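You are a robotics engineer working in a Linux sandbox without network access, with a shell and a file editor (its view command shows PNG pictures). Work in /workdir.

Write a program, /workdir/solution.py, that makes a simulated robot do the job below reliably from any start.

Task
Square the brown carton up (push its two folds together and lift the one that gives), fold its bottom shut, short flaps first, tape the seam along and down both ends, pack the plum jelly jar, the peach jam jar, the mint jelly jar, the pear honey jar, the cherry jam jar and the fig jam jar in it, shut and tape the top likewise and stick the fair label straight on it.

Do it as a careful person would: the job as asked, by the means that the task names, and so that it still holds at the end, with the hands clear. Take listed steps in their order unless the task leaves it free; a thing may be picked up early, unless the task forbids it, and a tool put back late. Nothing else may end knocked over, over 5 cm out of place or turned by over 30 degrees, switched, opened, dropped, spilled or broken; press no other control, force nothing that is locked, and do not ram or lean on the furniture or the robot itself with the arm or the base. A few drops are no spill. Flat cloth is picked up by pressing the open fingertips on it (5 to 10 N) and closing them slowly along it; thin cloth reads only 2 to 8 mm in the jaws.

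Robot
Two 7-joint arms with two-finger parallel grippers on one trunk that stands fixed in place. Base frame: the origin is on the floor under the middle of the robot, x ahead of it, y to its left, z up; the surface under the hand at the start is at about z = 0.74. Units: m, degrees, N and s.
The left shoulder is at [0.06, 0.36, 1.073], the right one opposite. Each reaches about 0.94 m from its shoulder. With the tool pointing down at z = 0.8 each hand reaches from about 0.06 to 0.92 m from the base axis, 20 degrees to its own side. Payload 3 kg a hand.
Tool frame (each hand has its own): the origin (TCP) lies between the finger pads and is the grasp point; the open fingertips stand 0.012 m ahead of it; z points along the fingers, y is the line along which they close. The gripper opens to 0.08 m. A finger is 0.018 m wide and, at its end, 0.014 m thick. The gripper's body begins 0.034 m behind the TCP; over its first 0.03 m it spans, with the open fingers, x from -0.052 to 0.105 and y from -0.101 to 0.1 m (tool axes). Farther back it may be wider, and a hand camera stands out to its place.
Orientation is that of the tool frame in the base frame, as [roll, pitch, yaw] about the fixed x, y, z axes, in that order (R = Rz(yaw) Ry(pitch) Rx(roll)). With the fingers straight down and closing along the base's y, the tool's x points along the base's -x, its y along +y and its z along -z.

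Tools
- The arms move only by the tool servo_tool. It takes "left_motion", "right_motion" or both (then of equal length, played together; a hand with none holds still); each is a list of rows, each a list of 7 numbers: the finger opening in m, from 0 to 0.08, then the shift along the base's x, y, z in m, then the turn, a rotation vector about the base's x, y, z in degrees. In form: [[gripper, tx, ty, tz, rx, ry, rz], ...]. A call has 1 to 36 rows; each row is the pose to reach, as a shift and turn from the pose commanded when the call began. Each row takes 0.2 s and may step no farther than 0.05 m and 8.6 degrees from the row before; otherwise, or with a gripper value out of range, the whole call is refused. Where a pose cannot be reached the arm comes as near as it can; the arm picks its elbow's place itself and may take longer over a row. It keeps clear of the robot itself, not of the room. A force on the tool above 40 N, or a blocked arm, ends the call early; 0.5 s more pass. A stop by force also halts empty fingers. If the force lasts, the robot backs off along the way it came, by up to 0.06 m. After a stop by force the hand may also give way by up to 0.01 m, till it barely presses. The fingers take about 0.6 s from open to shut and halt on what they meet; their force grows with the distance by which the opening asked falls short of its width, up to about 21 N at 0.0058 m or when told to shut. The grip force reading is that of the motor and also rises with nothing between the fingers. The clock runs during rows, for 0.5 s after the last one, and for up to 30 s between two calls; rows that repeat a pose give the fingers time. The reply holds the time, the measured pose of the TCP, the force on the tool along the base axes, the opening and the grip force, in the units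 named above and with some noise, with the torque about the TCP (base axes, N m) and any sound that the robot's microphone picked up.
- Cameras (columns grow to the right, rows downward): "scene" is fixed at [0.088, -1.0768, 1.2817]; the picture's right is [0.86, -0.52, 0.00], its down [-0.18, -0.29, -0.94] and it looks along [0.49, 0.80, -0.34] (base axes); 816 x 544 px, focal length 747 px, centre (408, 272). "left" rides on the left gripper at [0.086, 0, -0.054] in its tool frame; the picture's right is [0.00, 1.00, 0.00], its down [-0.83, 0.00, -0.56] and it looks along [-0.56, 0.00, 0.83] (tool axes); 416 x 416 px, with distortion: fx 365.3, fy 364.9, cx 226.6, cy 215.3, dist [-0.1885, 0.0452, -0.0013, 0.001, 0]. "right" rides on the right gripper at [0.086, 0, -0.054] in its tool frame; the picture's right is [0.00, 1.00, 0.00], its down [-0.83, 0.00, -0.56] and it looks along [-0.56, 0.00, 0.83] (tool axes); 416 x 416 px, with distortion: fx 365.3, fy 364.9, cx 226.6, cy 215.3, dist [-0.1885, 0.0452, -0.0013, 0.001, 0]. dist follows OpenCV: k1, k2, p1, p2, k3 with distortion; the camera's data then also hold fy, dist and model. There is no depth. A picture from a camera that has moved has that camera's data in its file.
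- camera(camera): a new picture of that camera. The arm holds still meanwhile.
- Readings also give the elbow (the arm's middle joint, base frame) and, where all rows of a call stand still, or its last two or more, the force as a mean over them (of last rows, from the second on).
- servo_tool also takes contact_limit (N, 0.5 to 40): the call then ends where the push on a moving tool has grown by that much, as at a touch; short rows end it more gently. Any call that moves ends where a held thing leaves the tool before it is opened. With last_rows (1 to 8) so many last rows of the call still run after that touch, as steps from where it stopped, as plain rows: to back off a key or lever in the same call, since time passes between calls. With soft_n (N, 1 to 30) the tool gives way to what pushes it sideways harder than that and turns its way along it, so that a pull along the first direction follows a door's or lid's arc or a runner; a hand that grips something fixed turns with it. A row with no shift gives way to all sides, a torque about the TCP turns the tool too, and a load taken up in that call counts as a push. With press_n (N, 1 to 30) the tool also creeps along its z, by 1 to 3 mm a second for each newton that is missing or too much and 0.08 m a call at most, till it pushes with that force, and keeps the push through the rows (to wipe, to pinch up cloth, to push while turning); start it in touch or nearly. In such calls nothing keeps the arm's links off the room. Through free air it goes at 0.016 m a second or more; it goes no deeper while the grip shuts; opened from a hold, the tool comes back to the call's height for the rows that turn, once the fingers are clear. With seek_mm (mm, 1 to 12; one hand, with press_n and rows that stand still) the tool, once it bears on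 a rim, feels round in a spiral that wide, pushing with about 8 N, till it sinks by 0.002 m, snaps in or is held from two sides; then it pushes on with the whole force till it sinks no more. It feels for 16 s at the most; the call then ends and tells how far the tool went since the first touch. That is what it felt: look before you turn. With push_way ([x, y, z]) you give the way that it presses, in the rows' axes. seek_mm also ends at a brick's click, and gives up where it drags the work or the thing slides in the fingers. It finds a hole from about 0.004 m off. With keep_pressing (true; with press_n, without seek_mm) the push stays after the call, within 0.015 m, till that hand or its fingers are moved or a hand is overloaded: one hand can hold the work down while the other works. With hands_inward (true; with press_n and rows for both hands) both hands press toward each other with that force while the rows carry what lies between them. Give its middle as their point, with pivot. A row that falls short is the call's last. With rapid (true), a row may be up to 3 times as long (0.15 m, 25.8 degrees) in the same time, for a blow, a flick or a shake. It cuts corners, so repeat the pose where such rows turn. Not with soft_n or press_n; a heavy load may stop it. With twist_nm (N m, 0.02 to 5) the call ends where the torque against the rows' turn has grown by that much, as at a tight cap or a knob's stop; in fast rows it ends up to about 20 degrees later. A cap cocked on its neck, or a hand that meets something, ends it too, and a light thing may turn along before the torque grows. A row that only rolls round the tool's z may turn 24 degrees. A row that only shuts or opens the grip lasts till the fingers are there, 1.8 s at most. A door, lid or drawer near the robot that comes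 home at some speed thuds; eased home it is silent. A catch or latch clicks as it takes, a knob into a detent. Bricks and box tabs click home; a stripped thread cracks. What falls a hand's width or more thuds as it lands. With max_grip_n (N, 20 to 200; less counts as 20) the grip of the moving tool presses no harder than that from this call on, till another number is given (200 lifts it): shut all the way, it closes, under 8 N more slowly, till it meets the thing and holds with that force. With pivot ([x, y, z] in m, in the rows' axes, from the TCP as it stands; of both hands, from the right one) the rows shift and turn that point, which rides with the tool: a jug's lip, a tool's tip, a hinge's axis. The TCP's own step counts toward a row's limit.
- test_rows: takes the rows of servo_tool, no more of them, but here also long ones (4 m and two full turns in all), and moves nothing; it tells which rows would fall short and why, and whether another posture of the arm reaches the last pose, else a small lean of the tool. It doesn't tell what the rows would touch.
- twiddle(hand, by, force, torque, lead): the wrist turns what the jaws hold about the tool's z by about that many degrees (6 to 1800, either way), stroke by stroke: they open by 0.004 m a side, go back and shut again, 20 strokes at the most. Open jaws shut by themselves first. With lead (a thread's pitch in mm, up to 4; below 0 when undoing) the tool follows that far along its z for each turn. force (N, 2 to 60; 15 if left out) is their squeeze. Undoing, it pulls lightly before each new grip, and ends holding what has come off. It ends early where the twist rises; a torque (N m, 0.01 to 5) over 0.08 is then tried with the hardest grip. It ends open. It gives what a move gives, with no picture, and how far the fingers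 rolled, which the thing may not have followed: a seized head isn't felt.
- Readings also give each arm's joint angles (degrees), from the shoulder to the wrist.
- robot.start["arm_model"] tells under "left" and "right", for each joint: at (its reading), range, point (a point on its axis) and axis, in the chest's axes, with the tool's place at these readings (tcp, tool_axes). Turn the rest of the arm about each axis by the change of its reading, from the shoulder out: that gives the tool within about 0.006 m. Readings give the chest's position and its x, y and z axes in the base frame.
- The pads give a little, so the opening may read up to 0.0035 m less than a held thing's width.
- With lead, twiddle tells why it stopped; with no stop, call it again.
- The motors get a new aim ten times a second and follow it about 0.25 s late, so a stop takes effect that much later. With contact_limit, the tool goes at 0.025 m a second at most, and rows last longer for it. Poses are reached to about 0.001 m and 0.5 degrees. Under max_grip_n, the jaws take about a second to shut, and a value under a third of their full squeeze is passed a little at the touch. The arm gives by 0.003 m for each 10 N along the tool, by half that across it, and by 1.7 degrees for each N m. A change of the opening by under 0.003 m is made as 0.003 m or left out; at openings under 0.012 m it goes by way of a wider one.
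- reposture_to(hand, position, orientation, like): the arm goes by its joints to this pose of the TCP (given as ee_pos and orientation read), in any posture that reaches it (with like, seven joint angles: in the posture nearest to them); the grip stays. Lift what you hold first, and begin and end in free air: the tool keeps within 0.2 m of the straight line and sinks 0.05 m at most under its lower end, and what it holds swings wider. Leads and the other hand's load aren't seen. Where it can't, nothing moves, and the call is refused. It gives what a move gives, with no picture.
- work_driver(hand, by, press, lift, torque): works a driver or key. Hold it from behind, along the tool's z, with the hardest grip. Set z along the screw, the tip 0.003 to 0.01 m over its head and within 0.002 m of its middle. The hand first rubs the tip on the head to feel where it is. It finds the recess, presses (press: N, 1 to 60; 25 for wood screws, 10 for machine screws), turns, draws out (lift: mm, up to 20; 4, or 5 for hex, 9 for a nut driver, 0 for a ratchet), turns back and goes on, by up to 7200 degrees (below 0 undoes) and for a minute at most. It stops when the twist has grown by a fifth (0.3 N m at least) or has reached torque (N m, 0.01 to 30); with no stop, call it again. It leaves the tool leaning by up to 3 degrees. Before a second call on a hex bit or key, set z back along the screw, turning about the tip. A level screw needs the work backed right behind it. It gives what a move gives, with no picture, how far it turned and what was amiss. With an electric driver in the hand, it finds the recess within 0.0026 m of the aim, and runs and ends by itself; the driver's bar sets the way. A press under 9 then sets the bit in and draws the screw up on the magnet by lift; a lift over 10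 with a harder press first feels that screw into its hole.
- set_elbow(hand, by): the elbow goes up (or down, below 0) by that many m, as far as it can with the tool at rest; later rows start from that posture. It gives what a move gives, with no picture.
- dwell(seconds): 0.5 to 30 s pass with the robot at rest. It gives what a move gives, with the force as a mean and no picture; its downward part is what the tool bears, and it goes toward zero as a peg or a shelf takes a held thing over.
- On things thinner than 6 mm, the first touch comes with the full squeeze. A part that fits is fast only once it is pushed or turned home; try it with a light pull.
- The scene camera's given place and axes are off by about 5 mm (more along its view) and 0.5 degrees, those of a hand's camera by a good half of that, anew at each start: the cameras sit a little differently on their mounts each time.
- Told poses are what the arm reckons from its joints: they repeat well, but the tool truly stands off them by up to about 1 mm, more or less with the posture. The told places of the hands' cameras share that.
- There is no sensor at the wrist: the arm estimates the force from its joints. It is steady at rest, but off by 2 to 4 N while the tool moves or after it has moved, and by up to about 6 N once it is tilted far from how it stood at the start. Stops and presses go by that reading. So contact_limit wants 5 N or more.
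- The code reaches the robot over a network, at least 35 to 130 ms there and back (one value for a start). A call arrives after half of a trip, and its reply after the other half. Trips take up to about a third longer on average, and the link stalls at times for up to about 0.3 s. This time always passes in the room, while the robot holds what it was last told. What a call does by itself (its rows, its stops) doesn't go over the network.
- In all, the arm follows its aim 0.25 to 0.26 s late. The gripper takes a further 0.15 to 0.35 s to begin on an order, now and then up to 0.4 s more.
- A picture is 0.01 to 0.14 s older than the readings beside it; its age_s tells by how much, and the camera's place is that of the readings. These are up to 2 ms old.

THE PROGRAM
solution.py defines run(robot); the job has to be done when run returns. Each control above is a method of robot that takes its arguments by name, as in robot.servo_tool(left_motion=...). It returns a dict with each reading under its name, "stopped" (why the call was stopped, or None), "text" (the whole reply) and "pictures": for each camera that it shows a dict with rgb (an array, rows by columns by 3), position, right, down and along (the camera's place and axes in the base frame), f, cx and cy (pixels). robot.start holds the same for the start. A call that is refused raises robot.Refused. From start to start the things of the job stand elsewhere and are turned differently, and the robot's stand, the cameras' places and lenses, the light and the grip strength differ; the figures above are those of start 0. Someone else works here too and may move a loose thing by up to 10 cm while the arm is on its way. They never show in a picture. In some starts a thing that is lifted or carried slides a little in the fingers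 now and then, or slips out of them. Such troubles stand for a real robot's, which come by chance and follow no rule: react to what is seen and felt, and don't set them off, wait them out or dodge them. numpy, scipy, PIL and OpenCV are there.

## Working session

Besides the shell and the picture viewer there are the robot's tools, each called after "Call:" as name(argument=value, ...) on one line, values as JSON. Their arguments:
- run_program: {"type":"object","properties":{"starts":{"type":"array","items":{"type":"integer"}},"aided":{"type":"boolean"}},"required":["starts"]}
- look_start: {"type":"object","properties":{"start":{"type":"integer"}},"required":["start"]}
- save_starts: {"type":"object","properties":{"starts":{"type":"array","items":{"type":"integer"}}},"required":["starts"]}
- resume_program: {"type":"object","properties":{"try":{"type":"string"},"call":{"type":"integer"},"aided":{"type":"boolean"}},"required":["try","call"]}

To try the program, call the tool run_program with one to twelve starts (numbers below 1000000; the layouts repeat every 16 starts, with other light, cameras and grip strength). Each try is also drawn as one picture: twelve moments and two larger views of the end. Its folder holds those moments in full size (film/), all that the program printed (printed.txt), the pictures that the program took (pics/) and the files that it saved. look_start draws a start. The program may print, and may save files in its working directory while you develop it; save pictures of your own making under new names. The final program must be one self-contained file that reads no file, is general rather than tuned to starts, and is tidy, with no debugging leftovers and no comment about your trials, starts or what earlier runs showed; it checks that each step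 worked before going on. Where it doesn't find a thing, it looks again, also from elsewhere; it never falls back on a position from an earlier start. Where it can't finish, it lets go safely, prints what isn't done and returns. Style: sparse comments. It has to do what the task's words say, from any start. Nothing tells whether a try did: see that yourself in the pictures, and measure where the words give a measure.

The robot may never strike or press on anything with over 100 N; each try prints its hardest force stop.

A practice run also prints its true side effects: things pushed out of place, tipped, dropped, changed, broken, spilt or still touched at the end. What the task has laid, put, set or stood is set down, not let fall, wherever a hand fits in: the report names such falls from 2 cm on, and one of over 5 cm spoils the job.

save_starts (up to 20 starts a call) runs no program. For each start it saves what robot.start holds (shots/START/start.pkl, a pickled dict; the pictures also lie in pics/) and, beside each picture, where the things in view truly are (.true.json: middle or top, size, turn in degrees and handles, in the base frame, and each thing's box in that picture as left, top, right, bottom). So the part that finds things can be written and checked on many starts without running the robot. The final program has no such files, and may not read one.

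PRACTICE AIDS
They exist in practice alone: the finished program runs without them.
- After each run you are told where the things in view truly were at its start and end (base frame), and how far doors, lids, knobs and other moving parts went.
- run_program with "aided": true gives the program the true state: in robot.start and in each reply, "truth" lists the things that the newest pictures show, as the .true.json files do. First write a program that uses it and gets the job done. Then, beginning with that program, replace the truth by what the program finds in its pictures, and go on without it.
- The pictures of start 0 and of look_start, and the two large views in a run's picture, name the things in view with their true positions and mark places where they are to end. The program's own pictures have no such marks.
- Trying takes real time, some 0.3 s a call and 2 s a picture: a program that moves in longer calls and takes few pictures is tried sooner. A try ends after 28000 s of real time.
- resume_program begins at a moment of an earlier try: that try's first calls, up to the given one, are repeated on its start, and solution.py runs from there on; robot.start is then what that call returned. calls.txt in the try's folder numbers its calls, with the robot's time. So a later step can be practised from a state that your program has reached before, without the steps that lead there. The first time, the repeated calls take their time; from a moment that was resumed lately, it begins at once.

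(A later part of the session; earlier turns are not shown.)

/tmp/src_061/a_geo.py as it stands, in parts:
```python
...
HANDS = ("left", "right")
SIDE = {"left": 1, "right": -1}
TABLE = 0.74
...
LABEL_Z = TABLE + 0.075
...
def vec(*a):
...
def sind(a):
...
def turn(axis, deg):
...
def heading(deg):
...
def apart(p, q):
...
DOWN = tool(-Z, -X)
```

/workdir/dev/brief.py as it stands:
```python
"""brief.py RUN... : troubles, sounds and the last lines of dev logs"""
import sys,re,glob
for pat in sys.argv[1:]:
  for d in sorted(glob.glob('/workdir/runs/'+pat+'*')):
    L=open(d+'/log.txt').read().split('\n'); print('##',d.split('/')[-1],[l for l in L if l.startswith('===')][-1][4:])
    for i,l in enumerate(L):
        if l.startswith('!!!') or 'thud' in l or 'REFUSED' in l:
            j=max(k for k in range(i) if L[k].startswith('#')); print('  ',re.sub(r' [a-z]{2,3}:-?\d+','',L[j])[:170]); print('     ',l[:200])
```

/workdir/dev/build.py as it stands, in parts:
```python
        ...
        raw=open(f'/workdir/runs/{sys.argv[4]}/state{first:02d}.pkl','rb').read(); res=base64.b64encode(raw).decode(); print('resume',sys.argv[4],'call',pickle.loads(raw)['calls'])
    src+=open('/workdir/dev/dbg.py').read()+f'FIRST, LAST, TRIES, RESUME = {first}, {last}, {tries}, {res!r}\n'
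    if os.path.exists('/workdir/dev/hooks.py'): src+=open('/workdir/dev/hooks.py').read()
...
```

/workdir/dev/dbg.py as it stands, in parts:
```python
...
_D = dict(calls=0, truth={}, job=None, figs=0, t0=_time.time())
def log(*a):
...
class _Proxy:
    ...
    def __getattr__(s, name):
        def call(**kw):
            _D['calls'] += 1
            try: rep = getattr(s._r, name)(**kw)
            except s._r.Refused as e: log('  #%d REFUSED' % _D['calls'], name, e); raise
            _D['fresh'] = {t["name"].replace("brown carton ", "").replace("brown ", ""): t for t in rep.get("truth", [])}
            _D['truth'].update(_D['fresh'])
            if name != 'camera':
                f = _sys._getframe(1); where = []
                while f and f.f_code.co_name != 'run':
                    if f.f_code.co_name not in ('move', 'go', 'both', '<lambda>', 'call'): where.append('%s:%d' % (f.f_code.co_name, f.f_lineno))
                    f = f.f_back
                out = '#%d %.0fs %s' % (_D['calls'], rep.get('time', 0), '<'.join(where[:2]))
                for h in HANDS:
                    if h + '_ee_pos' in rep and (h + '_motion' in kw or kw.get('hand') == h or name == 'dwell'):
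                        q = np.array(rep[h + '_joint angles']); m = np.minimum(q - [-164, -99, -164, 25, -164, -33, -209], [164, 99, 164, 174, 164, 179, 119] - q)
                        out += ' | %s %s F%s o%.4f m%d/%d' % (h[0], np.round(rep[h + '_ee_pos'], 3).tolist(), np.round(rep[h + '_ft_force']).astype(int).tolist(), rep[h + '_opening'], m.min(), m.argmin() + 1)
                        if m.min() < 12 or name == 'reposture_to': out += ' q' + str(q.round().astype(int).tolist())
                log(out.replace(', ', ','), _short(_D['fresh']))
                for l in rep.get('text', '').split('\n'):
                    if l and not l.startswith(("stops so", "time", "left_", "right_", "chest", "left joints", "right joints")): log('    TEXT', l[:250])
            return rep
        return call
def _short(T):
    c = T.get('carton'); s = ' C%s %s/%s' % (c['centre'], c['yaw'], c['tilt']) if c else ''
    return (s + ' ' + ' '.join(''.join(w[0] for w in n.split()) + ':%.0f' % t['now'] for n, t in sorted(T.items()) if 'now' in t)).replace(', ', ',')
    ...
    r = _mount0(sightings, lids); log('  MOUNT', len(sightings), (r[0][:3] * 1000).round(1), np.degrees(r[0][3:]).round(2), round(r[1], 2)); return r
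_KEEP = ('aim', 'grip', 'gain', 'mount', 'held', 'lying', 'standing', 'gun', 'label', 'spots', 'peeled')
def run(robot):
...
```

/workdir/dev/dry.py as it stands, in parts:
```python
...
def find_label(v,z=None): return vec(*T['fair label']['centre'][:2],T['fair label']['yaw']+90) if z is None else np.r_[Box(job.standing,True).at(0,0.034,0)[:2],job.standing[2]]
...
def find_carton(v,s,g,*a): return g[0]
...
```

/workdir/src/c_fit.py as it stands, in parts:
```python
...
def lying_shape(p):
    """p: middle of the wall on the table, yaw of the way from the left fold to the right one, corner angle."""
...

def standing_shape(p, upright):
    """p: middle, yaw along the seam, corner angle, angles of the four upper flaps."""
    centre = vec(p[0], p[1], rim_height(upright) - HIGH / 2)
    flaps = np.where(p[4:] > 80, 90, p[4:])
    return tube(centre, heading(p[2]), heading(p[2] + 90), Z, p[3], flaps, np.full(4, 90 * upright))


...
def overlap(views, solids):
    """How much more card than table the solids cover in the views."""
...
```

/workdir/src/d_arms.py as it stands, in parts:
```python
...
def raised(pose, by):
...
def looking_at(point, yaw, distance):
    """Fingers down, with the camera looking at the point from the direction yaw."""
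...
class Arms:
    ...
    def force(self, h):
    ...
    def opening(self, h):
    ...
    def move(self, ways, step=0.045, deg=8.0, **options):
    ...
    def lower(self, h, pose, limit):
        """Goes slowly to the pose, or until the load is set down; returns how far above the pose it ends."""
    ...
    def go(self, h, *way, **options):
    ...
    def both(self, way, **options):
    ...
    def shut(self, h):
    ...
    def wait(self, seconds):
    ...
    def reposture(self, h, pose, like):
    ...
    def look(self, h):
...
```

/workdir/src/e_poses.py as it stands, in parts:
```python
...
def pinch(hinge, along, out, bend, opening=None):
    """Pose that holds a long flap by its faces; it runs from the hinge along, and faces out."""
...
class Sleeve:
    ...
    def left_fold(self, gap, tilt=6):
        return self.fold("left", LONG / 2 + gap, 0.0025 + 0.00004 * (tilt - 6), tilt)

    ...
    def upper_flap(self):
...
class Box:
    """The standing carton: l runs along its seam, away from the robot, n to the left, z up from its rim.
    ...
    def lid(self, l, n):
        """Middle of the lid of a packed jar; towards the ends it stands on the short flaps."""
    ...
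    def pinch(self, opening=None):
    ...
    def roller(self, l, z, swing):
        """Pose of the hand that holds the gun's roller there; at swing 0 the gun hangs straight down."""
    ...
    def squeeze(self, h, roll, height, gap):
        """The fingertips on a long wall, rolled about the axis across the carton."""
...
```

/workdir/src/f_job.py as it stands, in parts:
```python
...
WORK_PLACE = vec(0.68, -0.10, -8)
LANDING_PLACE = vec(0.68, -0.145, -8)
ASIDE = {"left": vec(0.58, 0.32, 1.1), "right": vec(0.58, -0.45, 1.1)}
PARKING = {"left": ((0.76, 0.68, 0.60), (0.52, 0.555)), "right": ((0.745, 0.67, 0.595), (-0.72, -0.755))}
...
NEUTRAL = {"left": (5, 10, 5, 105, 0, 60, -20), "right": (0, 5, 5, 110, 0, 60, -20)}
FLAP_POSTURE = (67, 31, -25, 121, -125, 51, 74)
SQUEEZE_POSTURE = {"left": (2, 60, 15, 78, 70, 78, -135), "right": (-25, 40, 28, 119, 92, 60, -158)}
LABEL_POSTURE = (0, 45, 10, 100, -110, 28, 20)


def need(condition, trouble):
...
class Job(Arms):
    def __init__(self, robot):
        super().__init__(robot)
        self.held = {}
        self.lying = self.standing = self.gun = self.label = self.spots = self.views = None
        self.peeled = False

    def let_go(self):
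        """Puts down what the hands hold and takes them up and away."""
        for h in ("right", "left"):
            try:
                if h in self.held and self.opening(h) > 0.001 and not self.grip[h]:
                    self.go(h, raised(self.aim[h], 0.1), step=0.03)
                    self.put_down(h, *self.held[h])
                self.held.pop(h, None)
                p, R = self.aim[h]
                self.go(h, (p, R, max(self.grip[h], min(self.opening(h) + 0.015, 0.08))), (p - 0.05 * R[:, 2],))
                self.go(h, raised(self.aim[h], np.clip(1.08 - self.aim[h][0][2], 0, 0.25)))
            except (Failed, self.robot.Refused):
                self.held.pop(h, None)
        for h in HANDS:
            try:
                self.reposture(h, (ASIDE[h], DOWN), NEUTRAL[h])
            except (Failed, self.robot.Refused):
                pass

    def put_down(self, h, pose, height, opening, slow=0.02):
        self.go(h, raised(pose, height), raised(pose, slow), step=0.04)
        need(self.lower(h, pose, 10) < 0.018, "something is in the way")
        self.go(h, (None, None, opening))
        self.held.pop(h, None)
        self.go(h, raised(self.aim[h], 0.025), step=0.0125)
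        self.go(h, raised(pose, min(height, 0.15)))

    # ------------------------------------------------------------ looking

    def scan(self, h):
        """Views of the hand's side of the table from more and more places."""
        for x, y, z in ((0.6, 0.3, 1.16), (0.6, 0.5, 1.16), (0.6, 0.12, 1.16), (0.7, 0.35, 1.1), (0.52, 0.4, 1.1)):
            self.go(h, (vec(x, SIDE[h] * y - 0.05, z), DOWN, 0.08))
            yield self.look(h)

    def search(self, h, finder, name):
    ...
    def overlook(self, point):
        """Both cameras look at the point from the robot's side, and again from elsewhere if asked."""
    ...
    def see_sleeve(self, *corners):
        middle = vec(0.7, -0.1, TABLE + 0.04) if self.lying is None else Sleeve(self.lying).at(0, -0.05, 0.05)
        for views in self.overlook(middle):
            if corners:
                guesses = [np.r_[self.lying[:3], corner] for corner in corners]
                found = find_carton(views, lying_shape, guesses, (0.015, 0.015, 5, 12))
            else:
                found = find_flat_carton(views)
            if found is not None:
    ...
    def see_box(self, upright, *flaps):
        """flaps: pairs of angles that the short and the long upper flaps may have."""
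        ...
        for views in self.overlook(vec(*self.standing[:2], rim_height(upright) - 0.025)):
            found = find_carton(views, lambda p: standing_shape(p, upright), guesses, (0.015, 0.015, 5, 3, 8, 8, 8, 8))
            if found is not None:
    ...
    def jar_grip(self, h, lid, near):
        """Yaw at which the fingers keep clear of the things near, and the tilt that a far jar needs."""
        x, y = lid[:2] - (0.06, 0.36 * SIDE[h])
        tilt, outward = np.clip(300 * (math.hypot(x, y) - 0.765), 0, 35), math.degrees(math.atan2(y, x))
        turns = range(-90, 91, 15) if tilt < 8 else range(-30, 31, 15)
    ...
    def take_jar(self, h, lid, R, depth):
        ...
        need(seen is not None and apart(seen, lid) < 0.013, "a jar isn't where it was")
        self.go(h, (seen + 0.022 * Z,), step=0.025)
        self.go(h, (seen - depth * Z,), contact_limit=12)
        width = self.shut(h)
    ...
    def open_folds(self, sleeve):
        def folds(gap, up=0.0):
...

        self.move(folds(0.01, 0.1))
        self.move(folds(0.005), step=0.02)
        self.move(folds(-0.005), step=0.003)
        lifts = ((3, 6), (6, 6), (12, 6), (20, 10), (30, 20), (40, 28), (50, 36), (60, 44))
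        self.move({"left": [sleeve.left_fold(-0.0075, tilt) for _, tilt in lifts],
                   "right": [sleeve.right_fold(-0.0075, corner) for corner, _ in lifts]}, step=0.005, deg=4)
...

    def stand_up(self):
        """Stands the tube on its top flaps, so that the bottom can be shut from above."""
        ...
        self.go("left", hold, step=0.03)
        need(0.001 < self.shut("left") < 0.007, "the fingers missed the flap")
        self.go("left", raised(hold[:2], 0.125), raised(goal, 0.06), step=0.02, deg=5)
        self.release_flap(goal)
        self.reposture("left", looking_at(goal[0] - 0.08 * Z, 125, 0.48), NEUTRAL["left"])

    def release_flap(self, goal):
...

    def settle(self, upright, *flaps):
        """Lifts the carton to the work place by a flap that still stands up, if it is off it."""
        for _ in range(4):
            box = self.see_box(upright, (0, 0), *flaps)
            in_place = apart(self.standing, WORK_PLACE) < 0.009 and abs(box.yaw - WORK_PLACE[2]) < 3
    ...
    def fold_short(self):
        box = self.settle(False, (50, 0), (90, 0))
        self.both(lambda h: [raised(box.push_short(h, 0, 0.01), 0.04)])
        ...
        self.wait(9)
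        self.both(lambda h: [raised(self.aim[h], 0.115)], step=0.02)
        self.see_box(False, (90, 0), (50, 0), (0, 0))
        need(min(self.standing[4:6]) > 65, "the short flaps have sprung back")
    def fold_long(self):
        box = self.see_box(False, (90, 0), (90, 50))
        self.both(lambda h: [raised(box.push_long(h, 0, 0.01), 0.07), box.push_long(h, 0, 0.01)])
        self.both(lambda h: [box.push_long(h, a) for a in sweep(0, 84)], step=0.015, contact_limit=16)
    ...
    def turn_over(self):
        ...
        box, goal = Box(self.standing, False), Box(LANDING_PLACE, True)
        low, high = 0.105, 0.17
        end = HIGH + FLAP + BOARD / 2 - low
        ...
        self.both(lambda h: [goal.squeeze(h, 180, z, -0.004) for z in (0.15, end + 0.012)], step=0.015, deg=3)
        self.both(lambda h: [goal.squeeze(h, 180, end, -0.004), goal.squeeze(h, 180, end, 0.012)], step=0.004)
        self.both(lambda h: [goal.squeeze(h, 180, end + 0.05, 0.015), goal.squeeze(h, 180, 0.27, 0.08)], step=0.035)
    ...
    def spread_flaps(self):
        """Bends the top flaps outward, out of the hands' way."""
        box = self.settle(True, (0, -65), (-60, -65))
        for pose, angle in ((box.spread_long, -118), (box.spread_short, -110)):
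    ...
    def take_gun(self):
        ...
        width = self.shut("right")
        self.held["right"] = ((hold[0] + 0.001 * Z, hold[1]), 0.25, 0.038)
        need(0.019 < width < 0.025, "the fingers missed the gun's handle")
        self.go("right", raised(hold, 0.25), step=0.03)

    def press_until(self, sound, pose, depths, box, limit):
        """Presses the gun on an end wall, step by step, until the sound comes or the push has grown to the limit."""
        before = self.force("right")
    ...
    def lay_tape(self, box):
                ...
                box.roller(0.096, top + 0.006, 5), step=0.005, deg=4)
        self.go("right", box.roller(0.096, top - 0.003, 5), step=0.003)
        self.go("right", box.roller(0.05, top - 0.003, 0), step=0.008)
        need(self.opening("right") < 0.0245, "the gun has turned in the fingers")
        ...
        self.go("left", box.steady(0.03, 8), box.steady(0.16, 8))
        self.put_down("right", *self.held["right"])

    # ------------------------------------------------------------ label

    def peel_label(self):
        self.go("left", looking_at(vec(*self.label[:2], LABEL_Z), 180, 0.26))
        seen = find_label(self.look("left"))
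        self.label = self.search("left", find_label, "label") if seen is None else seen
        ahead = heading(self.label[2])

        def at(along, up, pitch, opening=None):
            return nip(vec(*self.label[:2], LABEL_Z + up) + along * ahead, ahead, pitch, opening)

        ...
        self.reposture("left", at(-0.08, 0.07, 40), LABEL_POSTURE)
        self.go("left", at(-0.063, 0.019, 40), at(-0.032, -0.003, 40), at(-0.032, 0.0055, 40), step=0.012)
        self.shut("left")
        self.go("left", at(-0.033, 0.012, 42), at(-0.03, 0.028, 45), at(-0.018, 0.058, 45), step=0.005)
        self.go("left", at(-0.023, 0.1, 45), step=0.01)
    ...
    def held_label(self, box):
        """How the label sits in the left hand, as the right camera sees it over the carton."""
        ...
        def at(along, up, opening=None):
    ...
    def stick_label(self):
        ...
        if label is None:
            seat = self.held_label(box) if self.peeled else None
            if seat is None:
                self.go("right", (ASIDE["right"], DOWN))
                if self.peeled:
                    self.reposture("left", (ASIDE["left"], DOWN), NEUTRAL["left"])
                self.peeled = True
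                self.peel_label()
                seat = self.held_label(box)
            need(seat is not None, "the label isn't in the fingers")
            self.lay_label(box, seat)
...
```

View /workdir/v/a.png

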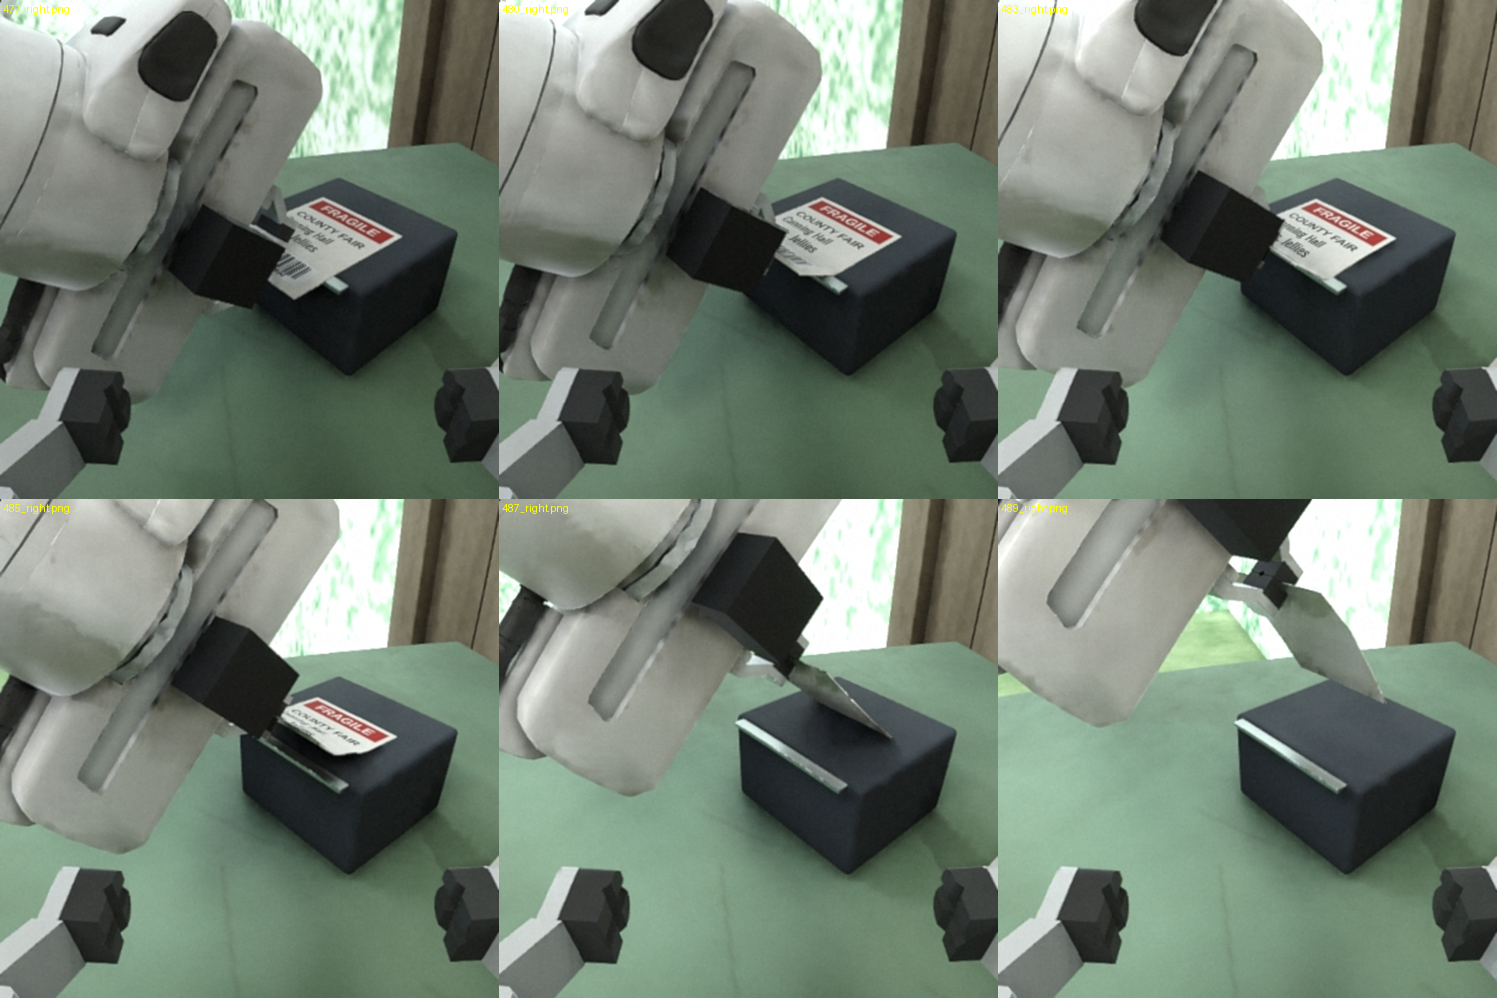

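```bash
cd /workdir; cp -r src /tmp/src_063; python - <<'E'
import re
def sub(path, old, new, n=1):
    s=open(path).read(); assert s.count(old)==n, (old, s.count(old)); open(path,'w').write(s.replace(old,new))
J='src/f_job.py'; P='src/e_poses.py'; A='src/d_arms.py'
sub(P,'0.0025 + 0.00004 * (tilt - 6), tilt)','0.0006 + 0.018 * sind(tilt), tilt)')
sub(J,'''        self.move(folds(0.01, 0.1))
        self.move(folds(0.005), step=0.02)
        self.move(folds(-0.005), step=0.003)
''','''        self.move(folds(0.01, 0.1))
        self.move(folds(0.006, 0.012), step=0.025)
        self.move(folds(0.005), step=0.002)
        self.move(folds(-0.005), step=0.003)
''')
sub(J,'''        self.both(lambda h: [raised(self.aim[h], 0.115)], step=0.02)
''','''        # The pads would drag the carton up by a flap that hangs down, so they first give way along its arc.
        self.both(lambda h: [(self.aim[h][0] + 0.015 * SIDE[h] * box.l + 0.01 * Z,)], step=0.004)
        self.both(lambda h: [raised(self.aim[h], 0.105)], step=0.02)
''')
sub(J,'''        box = self.see_box(False, (90, 0), (90, 50))
        self.both(lambda h: [raised(box.push_long''','''        box = self.settle(False, (90, 0), (90, 50))
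        self.both(lambda h: [raised(box.push_long''')
sub(J,'box = self.see_box(upright, (0, 0), *flaps)','box = self.see_box(upright, *flaps)')
sub(J,'self.settle(False, (50, 0), (90, 0))','self.settle(False, (0, 0), (50, 0), (90, 0))')
sub(J,'self.settle(True, (0, -65), (-60, -65))','self.settle(True, (0, 0), (0, -65), (-60, -65))')
# turning over
sub(J,'vec(0.68, -0.145, -8)','vec(0.68, -0.18, -8)')
sub(J,'low, high = 0.105, 0.17','low, high = 0.1, 0.17')
sub(J,'[goal.squeeze(h, 180, end, -0.004), goal.squeeze(h, 180, end, 0.012)]','[goal.squeeze(h, 180, end + 0.001, -0.004), goal.squeeze(h, 180, end + 0.003, 0.007)]')
# label
sub(J,'at(-0.032, 0.0055, 40), step','at(-0.032, 0.012, 40), step')
sub(J,'at(-0.033, 0.012, 42), at(-0.03, 0.028, 45)','at(-0.033, 0.018, 42), at(-0.03, 0.03, 45)')
sub(J,'''    def peel_label(self):
        self.go("left", looking_at(vec(*self.label[:2], LABEL_Z), 180, 0.26))
        seen = find_label(self.look("left"))
        self.label = self.search("left", find_label, "label") if seen is None else seen
        ahead = heading(self.label[2])
''','''    def peel_label(self):
        self.both(lambda h: [looking_at(vec(*self.label[:2], LABEL_Z), 180, 0.26) if h == "left" else (ASIDE[h], DOWN)])
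        seen = find_label(self.look("left"))
        if seen is None and self.peeled:
            return
        self.label = self.search("left", find_label, "label") if seen is None else seen
        ahead, self.peeled = heading(self.label[2]), True
''')
sub(J,'''            seat = self.held_label(box) if self.peeled else None
            if seat is None:
                self.go("right", (ASIDE["right"], DOWN))
                if self.peeled:
                    self.reposture("left", (ASIDE["left"], DOWN), NEUTRAL["left"])
                self.peeled = True
                self.peel_label()
                seat = self.held_label(box)
''','''            self.peel_label()
            seat = self.held_label(box)
''')
# letting go
s=open(J).read(); a=s.index('    def let_go(self):'); b=s.index('    def put_down(')
s=s[:a]+'''    def attempt(self, action, *arguments, **options):
        try:
            action(*arguments, **options)
        except (Failed, self.robot.Refused):
            pass

    def holds(self, h):
        return h in self.held and self.opening(h) > 0.001 and not self.grip[h]

    def let_go(self):
        """Puts down what the hands hold and takes them up and away."""
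        for h in ("right", "left"):
            self.wait(0.5)
            for _ in range(3):
                if self.holds(h):
                    self.attempt(self.go, h, raised(self.aim[h], 0.1), step=0.03)
                    self.attempt(self.put_down, h, *self.held[h])
            if self.holds(h):
                self.attempt(self.lower, h, raised(self.aim[h], -0.3), 10)
            self.held.pop(h, None)
            p, R = self.aim[h]
            self.attempt(self.go, h, (p, R, max(self.grip[h], min(self.opening(h) + 0.015, 0.08))), (p - 0.05 * R[:, 2],))
            self.attempt(self.go, h, raised(self.aim[h], np.clip(1.08 - self.aim[h][0][2], 0, 0.25)))
        for h in HANDS:
            self.attempt(self.reposture, h, (ASIDE[h], DOWN), NEUTRAL[h])

'''+s[b:]
open(J,'w').write(s)
sub(J,'''    def put_down(self, h, pose, height, opening, slow=0.02):
        self.go(h, raised(pose, height), raised(pose, slow), step=0.04)
        need(self.lower(h, pose, 10) < 0.018''','''    def put_down(self, h, pose, height, opening, slow=0.02):
        self.go(h, raised(pose, height), raised(pose, slow), step=0.04)
        need(self.lower(h, pose, 9) < 0.018''')
# gun home
sub(J,'''        self.held["right"] = ((hold[0] + 0.001 * Z, hold[1]), 0.25, 0.038)
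        need(0.019 < width < 0.025, "the fingers missed the gun's handle")
''','''        need(0.019 < width < 0.025, "the fingers missed the gun's handle")
        self.gun_home = self.gun_home or (self.gun, raised(hold, 0.001))
        self.gun, place = self.gun_home
        self.held["right"] = (place, 0.25, 0.038)
''')
sub(J,'''        self.put_down("right", *self.held["right"])
''','''        self.put_down("right", *self.held["right"])
        self.gun_home = None
''')
sub(J,'self.lying = self.standing = self.gun = self.label','self.lying = self.standing = self.gun = self.gun_home = self.label')
# standing up
s=open(J).read(); a=s.index('    def stand_up(self):'); b=s.index('    def settle(')
s=s[:a]+'''    def has_stood_up(self):
        """After a mishap the tube may lie or stand."""
        views = next(self.overlook(vec(*WORK_PLACE[:2], TABLE + 0.09)))
        lying = find_carton(views, lying_shape, [self.lying], LYING_SPREAD)
        standing = find_carton(views, standing_shape, [np.r_[WORK_PLACE, 90, 0, 0, 0, 0]], STANDING_SPREAD)
        if standing is None or (lying is not None and overlap(views, lying_shape(lying)) > overlap(views, standing_shape(standing))):
            return False
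        self.standing = standing
        return True

    def stand_up(self):
        """Stands the tube on its top flaps, so that the bottom can be shut from above."""
        if self.standing is not None and self.has_stood_up():
            return
        hold, goal = self.see_sleeve(90).upper_flap(), Box(WORK_PLACE, False).pinch()
        self.move({"left": [(vec(0.48, 0.18, 1.02), turn(Y, -30) @ DOWN, 0.06)], "right": [(ASIDE["right"], DOWN)]})
        self.reposture("left", (hold[0] - 0.1 * hold[1][:, 2], hold[1]), FLAP_POSTURE)
        self.go("left", hold, step=0.03)
        self.carry_by_flap([raised(hold[:2], 0.125), raised(goal, 0.06)], goal)
        self.reposture("left", looking_at(goal[0] - 0.08 * Z, 125, 0.48), NEUTRAL["left"])
        need(self.has_stood_up(), "the carton doesn't stand")

    def carry_by_flap(self, way, goal):
        need(0.001 < self.shut("left") < 0.007, "the fingers missed the flap")
        self.held["left"], self.standing = (goal, 0.06, 0.05), WORK_PLACE
        self.go("left", *way, raised(goal, 0.015), step=0.018, deg=5)
        self.set_down("left", goal, 0.09, 0.05, 7)

'''+s[b:]
open(J,'w').write(s)
sub(J,'''            need(0.001 < self.shut("left") < 0.007, "the fingers missed the flap")
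            self.go("left", raised(hold[:2], 0.015), raised(goal, 0.015), step=0.015, deg=4)
            self.release_flap(goal)
''','''            self.carry_by_flap([raised(hold[:2], 0.015)], goal)
''')
s=open(J).read(); a=s.index('    def put_down('); b=s.index('    # ------------------------------------------------------------ looking')
s=s[:a]+'''    def put_down(self, h, pose, height, opening, slow=0.02):
        self.go(h, raised(pose, height), raised(pose, slow), step=0.04)
        self.set_down(h, pose, min(height, 0.15), opening, 10)

    def set_down(self, h, pose, height, opening, limit):
        need(self.lower(h, pose, limit) < 0.018, "something is in the way")
        self.go(h, (None, None, opening))
        self.held.pop(h)
        self.go(h, raised(self.aim[h], 0.025), step=0.0125)
        self.go(h, raised(pose, height))

'''+s[b:]
open(J,'w').write(s)
sub(J,'guesses, (0.015, 0.015, 5, 12))','guesses, LYING_SPREAD)')
sub(J,'guesses, (0.015, 0.015, 5, 3, 8, 8, 8, 8))','guesses, STANDING_SPREAD)')
sub(J,'LABEL_POSTURE = (0, 45, 10, 100, -110, 28, 20)\n','LABEL_POSTURE = (0, 45, 10, 100, -110, 28, 20)\nLYING_SPREAD, STANDING_SPREAD = (0.015, 0.015, 5, 12), (0.015, 0.015, 5, 3, 8, 8, 8, 8)\n')
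sub('src/c_fit.py','def standing_shape(p, upright):','def standing_shape(p, upright=False):')
sub('dev/dbg.py',"'gun', 'label'","'gun', 'gun_home', 'label'")
E
python dev/dry.py 2 2>&1 | cut -c1-200
```

```text
0 making room round the  t=91 {'left': (35, 2, 147, [14, 64, 1, 63, -1, 37, 1]), 'right': (35, 4, 67, [-26, 62, -2, 60, 2, 57, -29])}
1 checking the hand came t=105 {'left': (48, 4, 175, [-12, -14, -7, 126, -2, 68, -18]), 'right': (34, 4, 175, [-43, 36, -1, 59, 0, 85, -104])}
2 squaring the carton t=182 {'left': (1, 7, 256, [-15, 42, 59, 124, -109, 53, 118]), 'right': (39, 7, 258, [58, 53, -46, 91, 58, 57, 80])}
3 standing it bottom up t=209 {'left': (21, 4, 290, [-104, 31, 127, 153, -69, 37, 76]), 'right': (54, 4, 290, [-4, -5, -3, 120, 0, 66, -14])}
4 folding the short bott t=234 {'left': (62, 4, 103, [37, 8, -7, 87, 1, 86, -25]), 'right': (22, 4, 322, [11, 62, 8, 47, 6, 74, -68])}
5 folding the long botto t=253 {'left': (51, 4, 336, [18, 33, 14, 76, 16, 63, -75]), 'right': (61, 4, 332, [16, 17, -5, 113, 34, 47, -95])}
6 taping the bottom t=337 {'left': (24, 4, 487, [26, 46, 9, 49, 1, 82, -67]), 'right': (10, 4, 476, [71, -9, -44, 164, 138, 65, -66])}
7 turning the carton ove t=376 {'left': (32, 2, 360, [21, 67, 3, 69, 92, 71, 45]), 'right': (50, 2, 360, [-16, 49, 6, 103, 80, 80, 29])}
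8 opening the top t=422 {'left': (29, 4, 311, [34, 52, 3, 54, -1, 73, 28]), 'right': (34, 4, 374, [13, 62, 4, 59, 4, 44, -71])}
9 packing the jars t=553 {'left': (22, 4, 71, [38, 57, 2, 47, -2, 76, -58]), 'right': (34, 4, 198, [-28, 51, 0, 59, 0, 70, -28])}
10 shutting the top t=592 {'left': (49, 2, 387, [29, 50, 3, 80, 17, 46, -79]), 'right': (41, 4, 384, [7, 47, 7, 66, 9, 58, -75])}
11 taping the top t=676 {'left': (36, 4, 487, [29, 45, 3, 61, 6, 71, -70]), 'right': (14, 4, 476, [-23, 7, 48, 160, 135, 69, -61])}
12 sticking the label on t=749 {'left': (42, 4, 505, [0, 16, 14, 132, -113, 31, 47]), 'right': (26, 4, 535, [16, 54, 10, 51, 1, 90, -149])}
calls 347
```

```bash
cd /workdir; python - <<'E'
def sub(path, old, new, n=1):
    s=open(path).read(); assert s.count(old)==n, (old, s.count(old)); open(path,'w').write(s.replace(old,new))
J='src/f_job.py'
sub(J,'np.clip(300 * (math.hypot(x, y) - 0.765), 0, 35)','np.clip(300 * (math.hypot(x, y) - 0.765), 0, 42)')
sub(J,'''        x, y = lid[:2] - (0.06, 0.36 * SIDE[h])
''','''        x, y = lid[:2] - SHOULDER[h]
''')
sub(J,'''        self.go(h, (seen + 0.022 * Z,), step=0.025)
''','''        seen -= back / 0.04 * np.clip(apart(seen, SHOULDER[h]) - 0.893, 0, 0.009)
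        self.go(h, (seen + 0.022 * Z,), step=0.025)
''')
sub(J,'ASIDE = {','SHOULDER = {"left": vec(0.06, 0.36), "right": vec(0.06, -0.36)}\nASIDE = {')
E
for s in 16 17 22; do grep "lay_tape\|press_until\|take_gun" -A1 runs/063_start$s/log.txt | grep -v "^--" | sed -E 's/ C\[.*//; s/<[a-z_]*:[0-9]*//; s/ q\[.*//; s/0\././g' | awk '/TEXT/{printf " %s",$3; next}{printf "\n%s",$0}' | grep " r \[" | cut -c1-100 | sed -n 5,28p; echo; done
```

```text
#206 353s take_gun:1105 | r [.688,-.53,.764] F[0,0,0] o.0399 m43/6 
#207 355s shut:537 | r [.688,-.53,.764] F[0,1,0] o.0221 m43/6 
#208 357s take_gun:1109 | r [.688,-.53,1.014] F[0,0,-4] o.0221 m60/4 
#209 361s lay_tape:1150 | r [.803,-.113,1.173] F[1,0,-5] o.0221 m53/4 
#210 363s lay_tape:1151 | r [.79,-.112,1.043] F[0,-1,-5] o.0221 m57/2 
#211 364s press_until:1115 | r [.782,-.11,1.043] F[3,0,-5] o.0221 m58/2 
#212 365s press_until:1115 | r [.78,-.111,1.044] F[6,0,-4] o.0221 m59/2  rip
#213 368s lay_tape:1154 | r [.771,-.11,1.077] F[6,-1,-6] o.0221 m63/2  rip
#214 370s lay_tape:1155 | r [.787,-.111,1.102] F[1,0,-3] o.0221 m54/7 
#215 372s lay_tape:1157 | r [.786,-.111,1.099] F[1,-1,8] o.0221 m54/7  rip
#216 373s lay_tape:1158 | r [.757,-.107,1.096] F[3,-1,7] o.0221 m52/7  rip
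#219 384s lay_tape:1163 | r [.542,-.078,1.097] F[3,0,11] o.0221 m36/4  rip,
#220 391s lay_tape:1165 | r [.385,-.057,.972] F[1,0,-4] o.0221 m6/4
#222 394s press_until:1115 | r [.39,-.058,.972] F[-3,1,-4] o.0221 m7/4 rip
#223 396s lay_tape:1170 | r [.392,-.059,.94] F[-6,0,-3] o.0221 m10/4 rip,
#224 399s lay_tape:1171 | r [.463,-.068,1.021] F[0,-1,-5] o.0221 m20/4 
#225 400s press_until:1115 | r [.47,-.069,1.024] F[0,0,-4] o.0221 m21/4 
#226 401s press_until:1115 | r [.472,-.069,1.024] F[0,1,-5] o.0221 m22/4  snap
#227 402s lay_tape:1174 | r [.438,-.064,1.021] F[1,0,-4] o.0221 m16/4 
#228 406s lay_tape:1175 | r [.499,-.402,1.145] F[2,1,-5] o.0221 m37/4 
#230 412s put_down:766 | r [.689,-.531,.786] F[-1,0,-3] o.0221 m45/6 
#231 414s lower:524 | r [.689,-.53,.765] F[0,1,-3] o.0221 m43/6 
#232 415s put_down:768 | r [.689,-.53,.765] F[0,0,1] o.0380 m43/6 
#233 416s put_down:770 | r [.688,-.53,.791] F[0,0,0] o.0380 m45/6 

#182 306s take_gun:1105 | r [.791,-.506,.764] F[0,0,1] o.0396 m44/2 
#183 307s shut:537 | r [.79,-.506,.764] F[0,-1,1] o.0221 m44/2 
#184 310s take_gun:1109 | r [.79,-.506,1.014] F[0,-1,-2] o.0221 m63/4 
#185 314s lay_tape:1150 | r [.801,-.115,1.172] F[2,-1,-2] o.0221 m55/4 
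#186 316s lay_tape:1151 | r [.788,-.112,1.043] F[2,-1,-1] o.0221 m58/2 
#187 317s press_until:1115 | r [.78,-.111,1.043] F[4,-1,-2] o.0221 m60/2 
#188 317s press_until:1115 | r [.778,-.111,1.043] F[6,-2,-2] o.0221 m60/2 
#189 318s press_until:1115 | r [.775,-.111,1.043] F[8,-2,-2] o.0221 m60/2  rip
#190 320s lay_tape:1154 | r [.766,-.11,1.076] F[8,-1,-2] o.0221 m65/2  rip
#191 324s lay_tape:1155 | r [.784,-.112,1.101] F[2,-2,-2] o.0221 m55/7 
#192 325s lay_tape:1157 | r [.784,-.112,1.1] F[2,-3,12] o.0221 m55/7  rip
#193 326s lay_tape:1158 | r [.755,-.107,1.097] F[4,-2,14] o.0221 m53/7  rip
#196 337s lay_tape:1163 | r [.54,-.074,1.097] F[5,-1,12] o.0221 m35/4  rip,
#197 343s lay_tape:1165 | r [.385,-.048,.972] F[4,-2,-2] o.0221 m7/4
#199 346s press_until:1115 | r [.39,-.049,.972] F[2,-2,-2] o.0221 m8/4
#200 347s press_until:1115 | r [.392,-.05,.972] F[-2,-2,-1] o.0221 m8/4 rip
#201 349s lay_tape:1170 | r [.394,-.05,.94] F[-4,0,-2] o.0221 m11/4 rip,
#202 352s lay_tape:1171 | r [.465,-.061,1.021] F[2,-1,-2] o.0221 m20/4 
#203 353s press_until:1115 | r [.473,-.062,1.024] F[1,-1,-2] o.0221 m22/4  snap
#204 355s lay_tape:1174 | r [.437,-.057,1.021] F[1,-1,1] o.0221 m16/4 
#205 358s lay_tape:1175 | r [.5,-.4,1.144] F[3,-1,-2] o.0221 m36/4 
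#207 364s put_down:766 | r [.791,-.506,.785] F[-1,0,-2] o.0221 m47/2 
#208 366s lower:524 | r [.791,-.506,.764] F[0,0,-2] o.0221 m44/2 
#209 367s put_down:768 | r [.791,-.506,.765] F[0,-1,1] o.0379 m44/2 

#207 351s take_gun:1105 | r [.785,-.527,.765] F[-1,2,3] o.0400 m44/2 
#208 353s shut:537 | r [.785,-.526,.764] F[1,2,3] o.0220 m44/2 
#209 355s take_gun:1109 | r [.784,-.527,1.014] F[-1,2,-3] o.0220 m63/4 
#210 359s lay_tape:1150 | r [.81,-.104,1.172] F[-1,0,-4] o.0220 m48/4 
#211 361s lay_tape:1151 | r [.796,-.102,1.043] F[0,3,-5] o.0220 m53/2 
#212 362s press_until:1115 | r [.788,-.101,1.043] F[1,0,-5] o.0220 m55/2 
#213 363s press_until:1115 | r [.786,-.102,1.043] F[3,-1,-5] o.0220 m55/2  rip
#214 366s lay_tape:1154 | r [.776,-.101,1.076] F[3,2,-4] o.0221 m59/2  rip
#215 368s lay_tape:1155 | r [.792,-.101,1.101] F[-1,2,-5] o.0220 m51/7 
#216 370s lay_tape:1157 | r [.792,-.102,1.101] F[1,1,11] o.0220 m52/7  rip
#217 371s lay_tape:1158 | r [.763,-.099,1.098] F[0,1,11] o.0220 m50/7  rip
#220 382s lay_tape:1163 | r [.548,-.082,1.097] F[0,0,10] o.0220 m38/4  rip,
#221 389s lay_tape:1165 | r [.389,-.069,.972] F[-2,2,-6] o.0220 m7/4
#223 392s press_until:1115 | r [.395,-.07,.972] F[-5,1,-4] o.0220 m8/4
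#224 393s press_until:1115 | r [.396,-.07,.972] F[-8,-1,-5] o.0220 m8/4 rip
#225 395s lay_tape:1170 | r [.399,-.07,.94] F[-9,0,-5] o.0221 m11/4 rip,
#226 398s lay_tape:1171 | r [.47,-.076,1.021] F[-1,-2,-5] o.0221 m21/4 
#227 399s press_until:1115 | r [.478,-.077,1.024] F[-3,0,-3] o.0221 m23/4  snap
#228 400s lay_tape:1174 | r [.442,-.074,1.021] F[-1,0,-6] o.0221 m17/4 
#229 405s lay_tape:1175 | r [.5,-.401,1.145] F[-1,2,-5] o.0221 m40/4 
#231 411s put_down:766 | r [.785,-.526,.785] F[-1,1,-4] o.0221 m46/2 
#232 413s lower:524 | r [.784,-.526,.766] F[-1,1,-5] o.0221 m44/2 
#233 414s put_down:768 | r [.785,-.526,.766] F[-1,0,0] o.0382 m44/2 
#234 415s put_down:770 | r [.785,-.526,.79] F[1,1,1] o.0382 m47/2 
```

```bash
cd /workdir; python - <<'E'
def sub(path, old, new, n=1):
    s=open(path).read(); assert s.count(old)==n, (old, s.count(old)); open(path,'w').write(s.replace(old,new))
J='src/f_job.py'
sub(J,'''        self.go("right", box.roller(0.096, top - 0.003, 5), step=0.003)
''','''        hanging = self.force("right")[2]
        self.go("right", box.roller(0.096, top - 0.003, 5), step=0.003)
        top += np.clip((self.force("right")[2] - hanging - 13) / 2500, -0.006, 0.006)
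''')
D='dev/dbg.py'
sub(D,'''                log(out.replace(', ', ','), _short(_D['fresh']))
''','''                log(out.replace(', ', ','), _short(_D['fresh']))
                _watch(rep)
''')
sub(D,'def _short(T):','''def _watch(rep):
    seen = _D.setdefault('seen', {}); inhand = _D.setdefault('inhand', {})
    for n, t in _D['fresh'].items():
        if not (n.endswith('jar') or n in ('red tape gun', 'label feeder')): continue
        c = np.array(t['centre']); holder = None
        for h in HANDS:
            if 0.015 < rep[h + '_opening'] < 0.056 and rep[h + '_finger_force'] > 8 and np.linalg.norm(c - rep[h + '_ee_pos']) < (0.07 if 'gun' in n else 0.04): holder = h
        if holder:
            R = Rotation.from_euler('xyz', rep[holder + '_orientation'], degrees=True).as_matrix(); rel = R.T @ (c - rep[holder + '_ee_pos'])
            if n in inhand and np.linalg.norm(rel - inhand[n]) > 0.003: log('    SLID', n, ((rel - inhand[n]) * 1000).round(1)); inhand[n] = rel
            inhand.setdefault(n, rel); seen[n] = c
        else:
            inhand.pop(n, None)
            if n in seen and np.linalg.norm(c - seen[n]) > 0.006: log('    MOVED', n, seen[n], '->', c, t['yaw'], t['tilt']); seen[n] = c
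            seen.setdefault(n, c)
def _short(T):''')
sub('dev/brief.py',"or 'REFUSED' in l:","or 'REFUSED' in l or 'leant' in l or 'SLID' in l or 'MOVED' in l:")
E
python dev/build.py 0 12 12
```

```text
built 1418 lines
```

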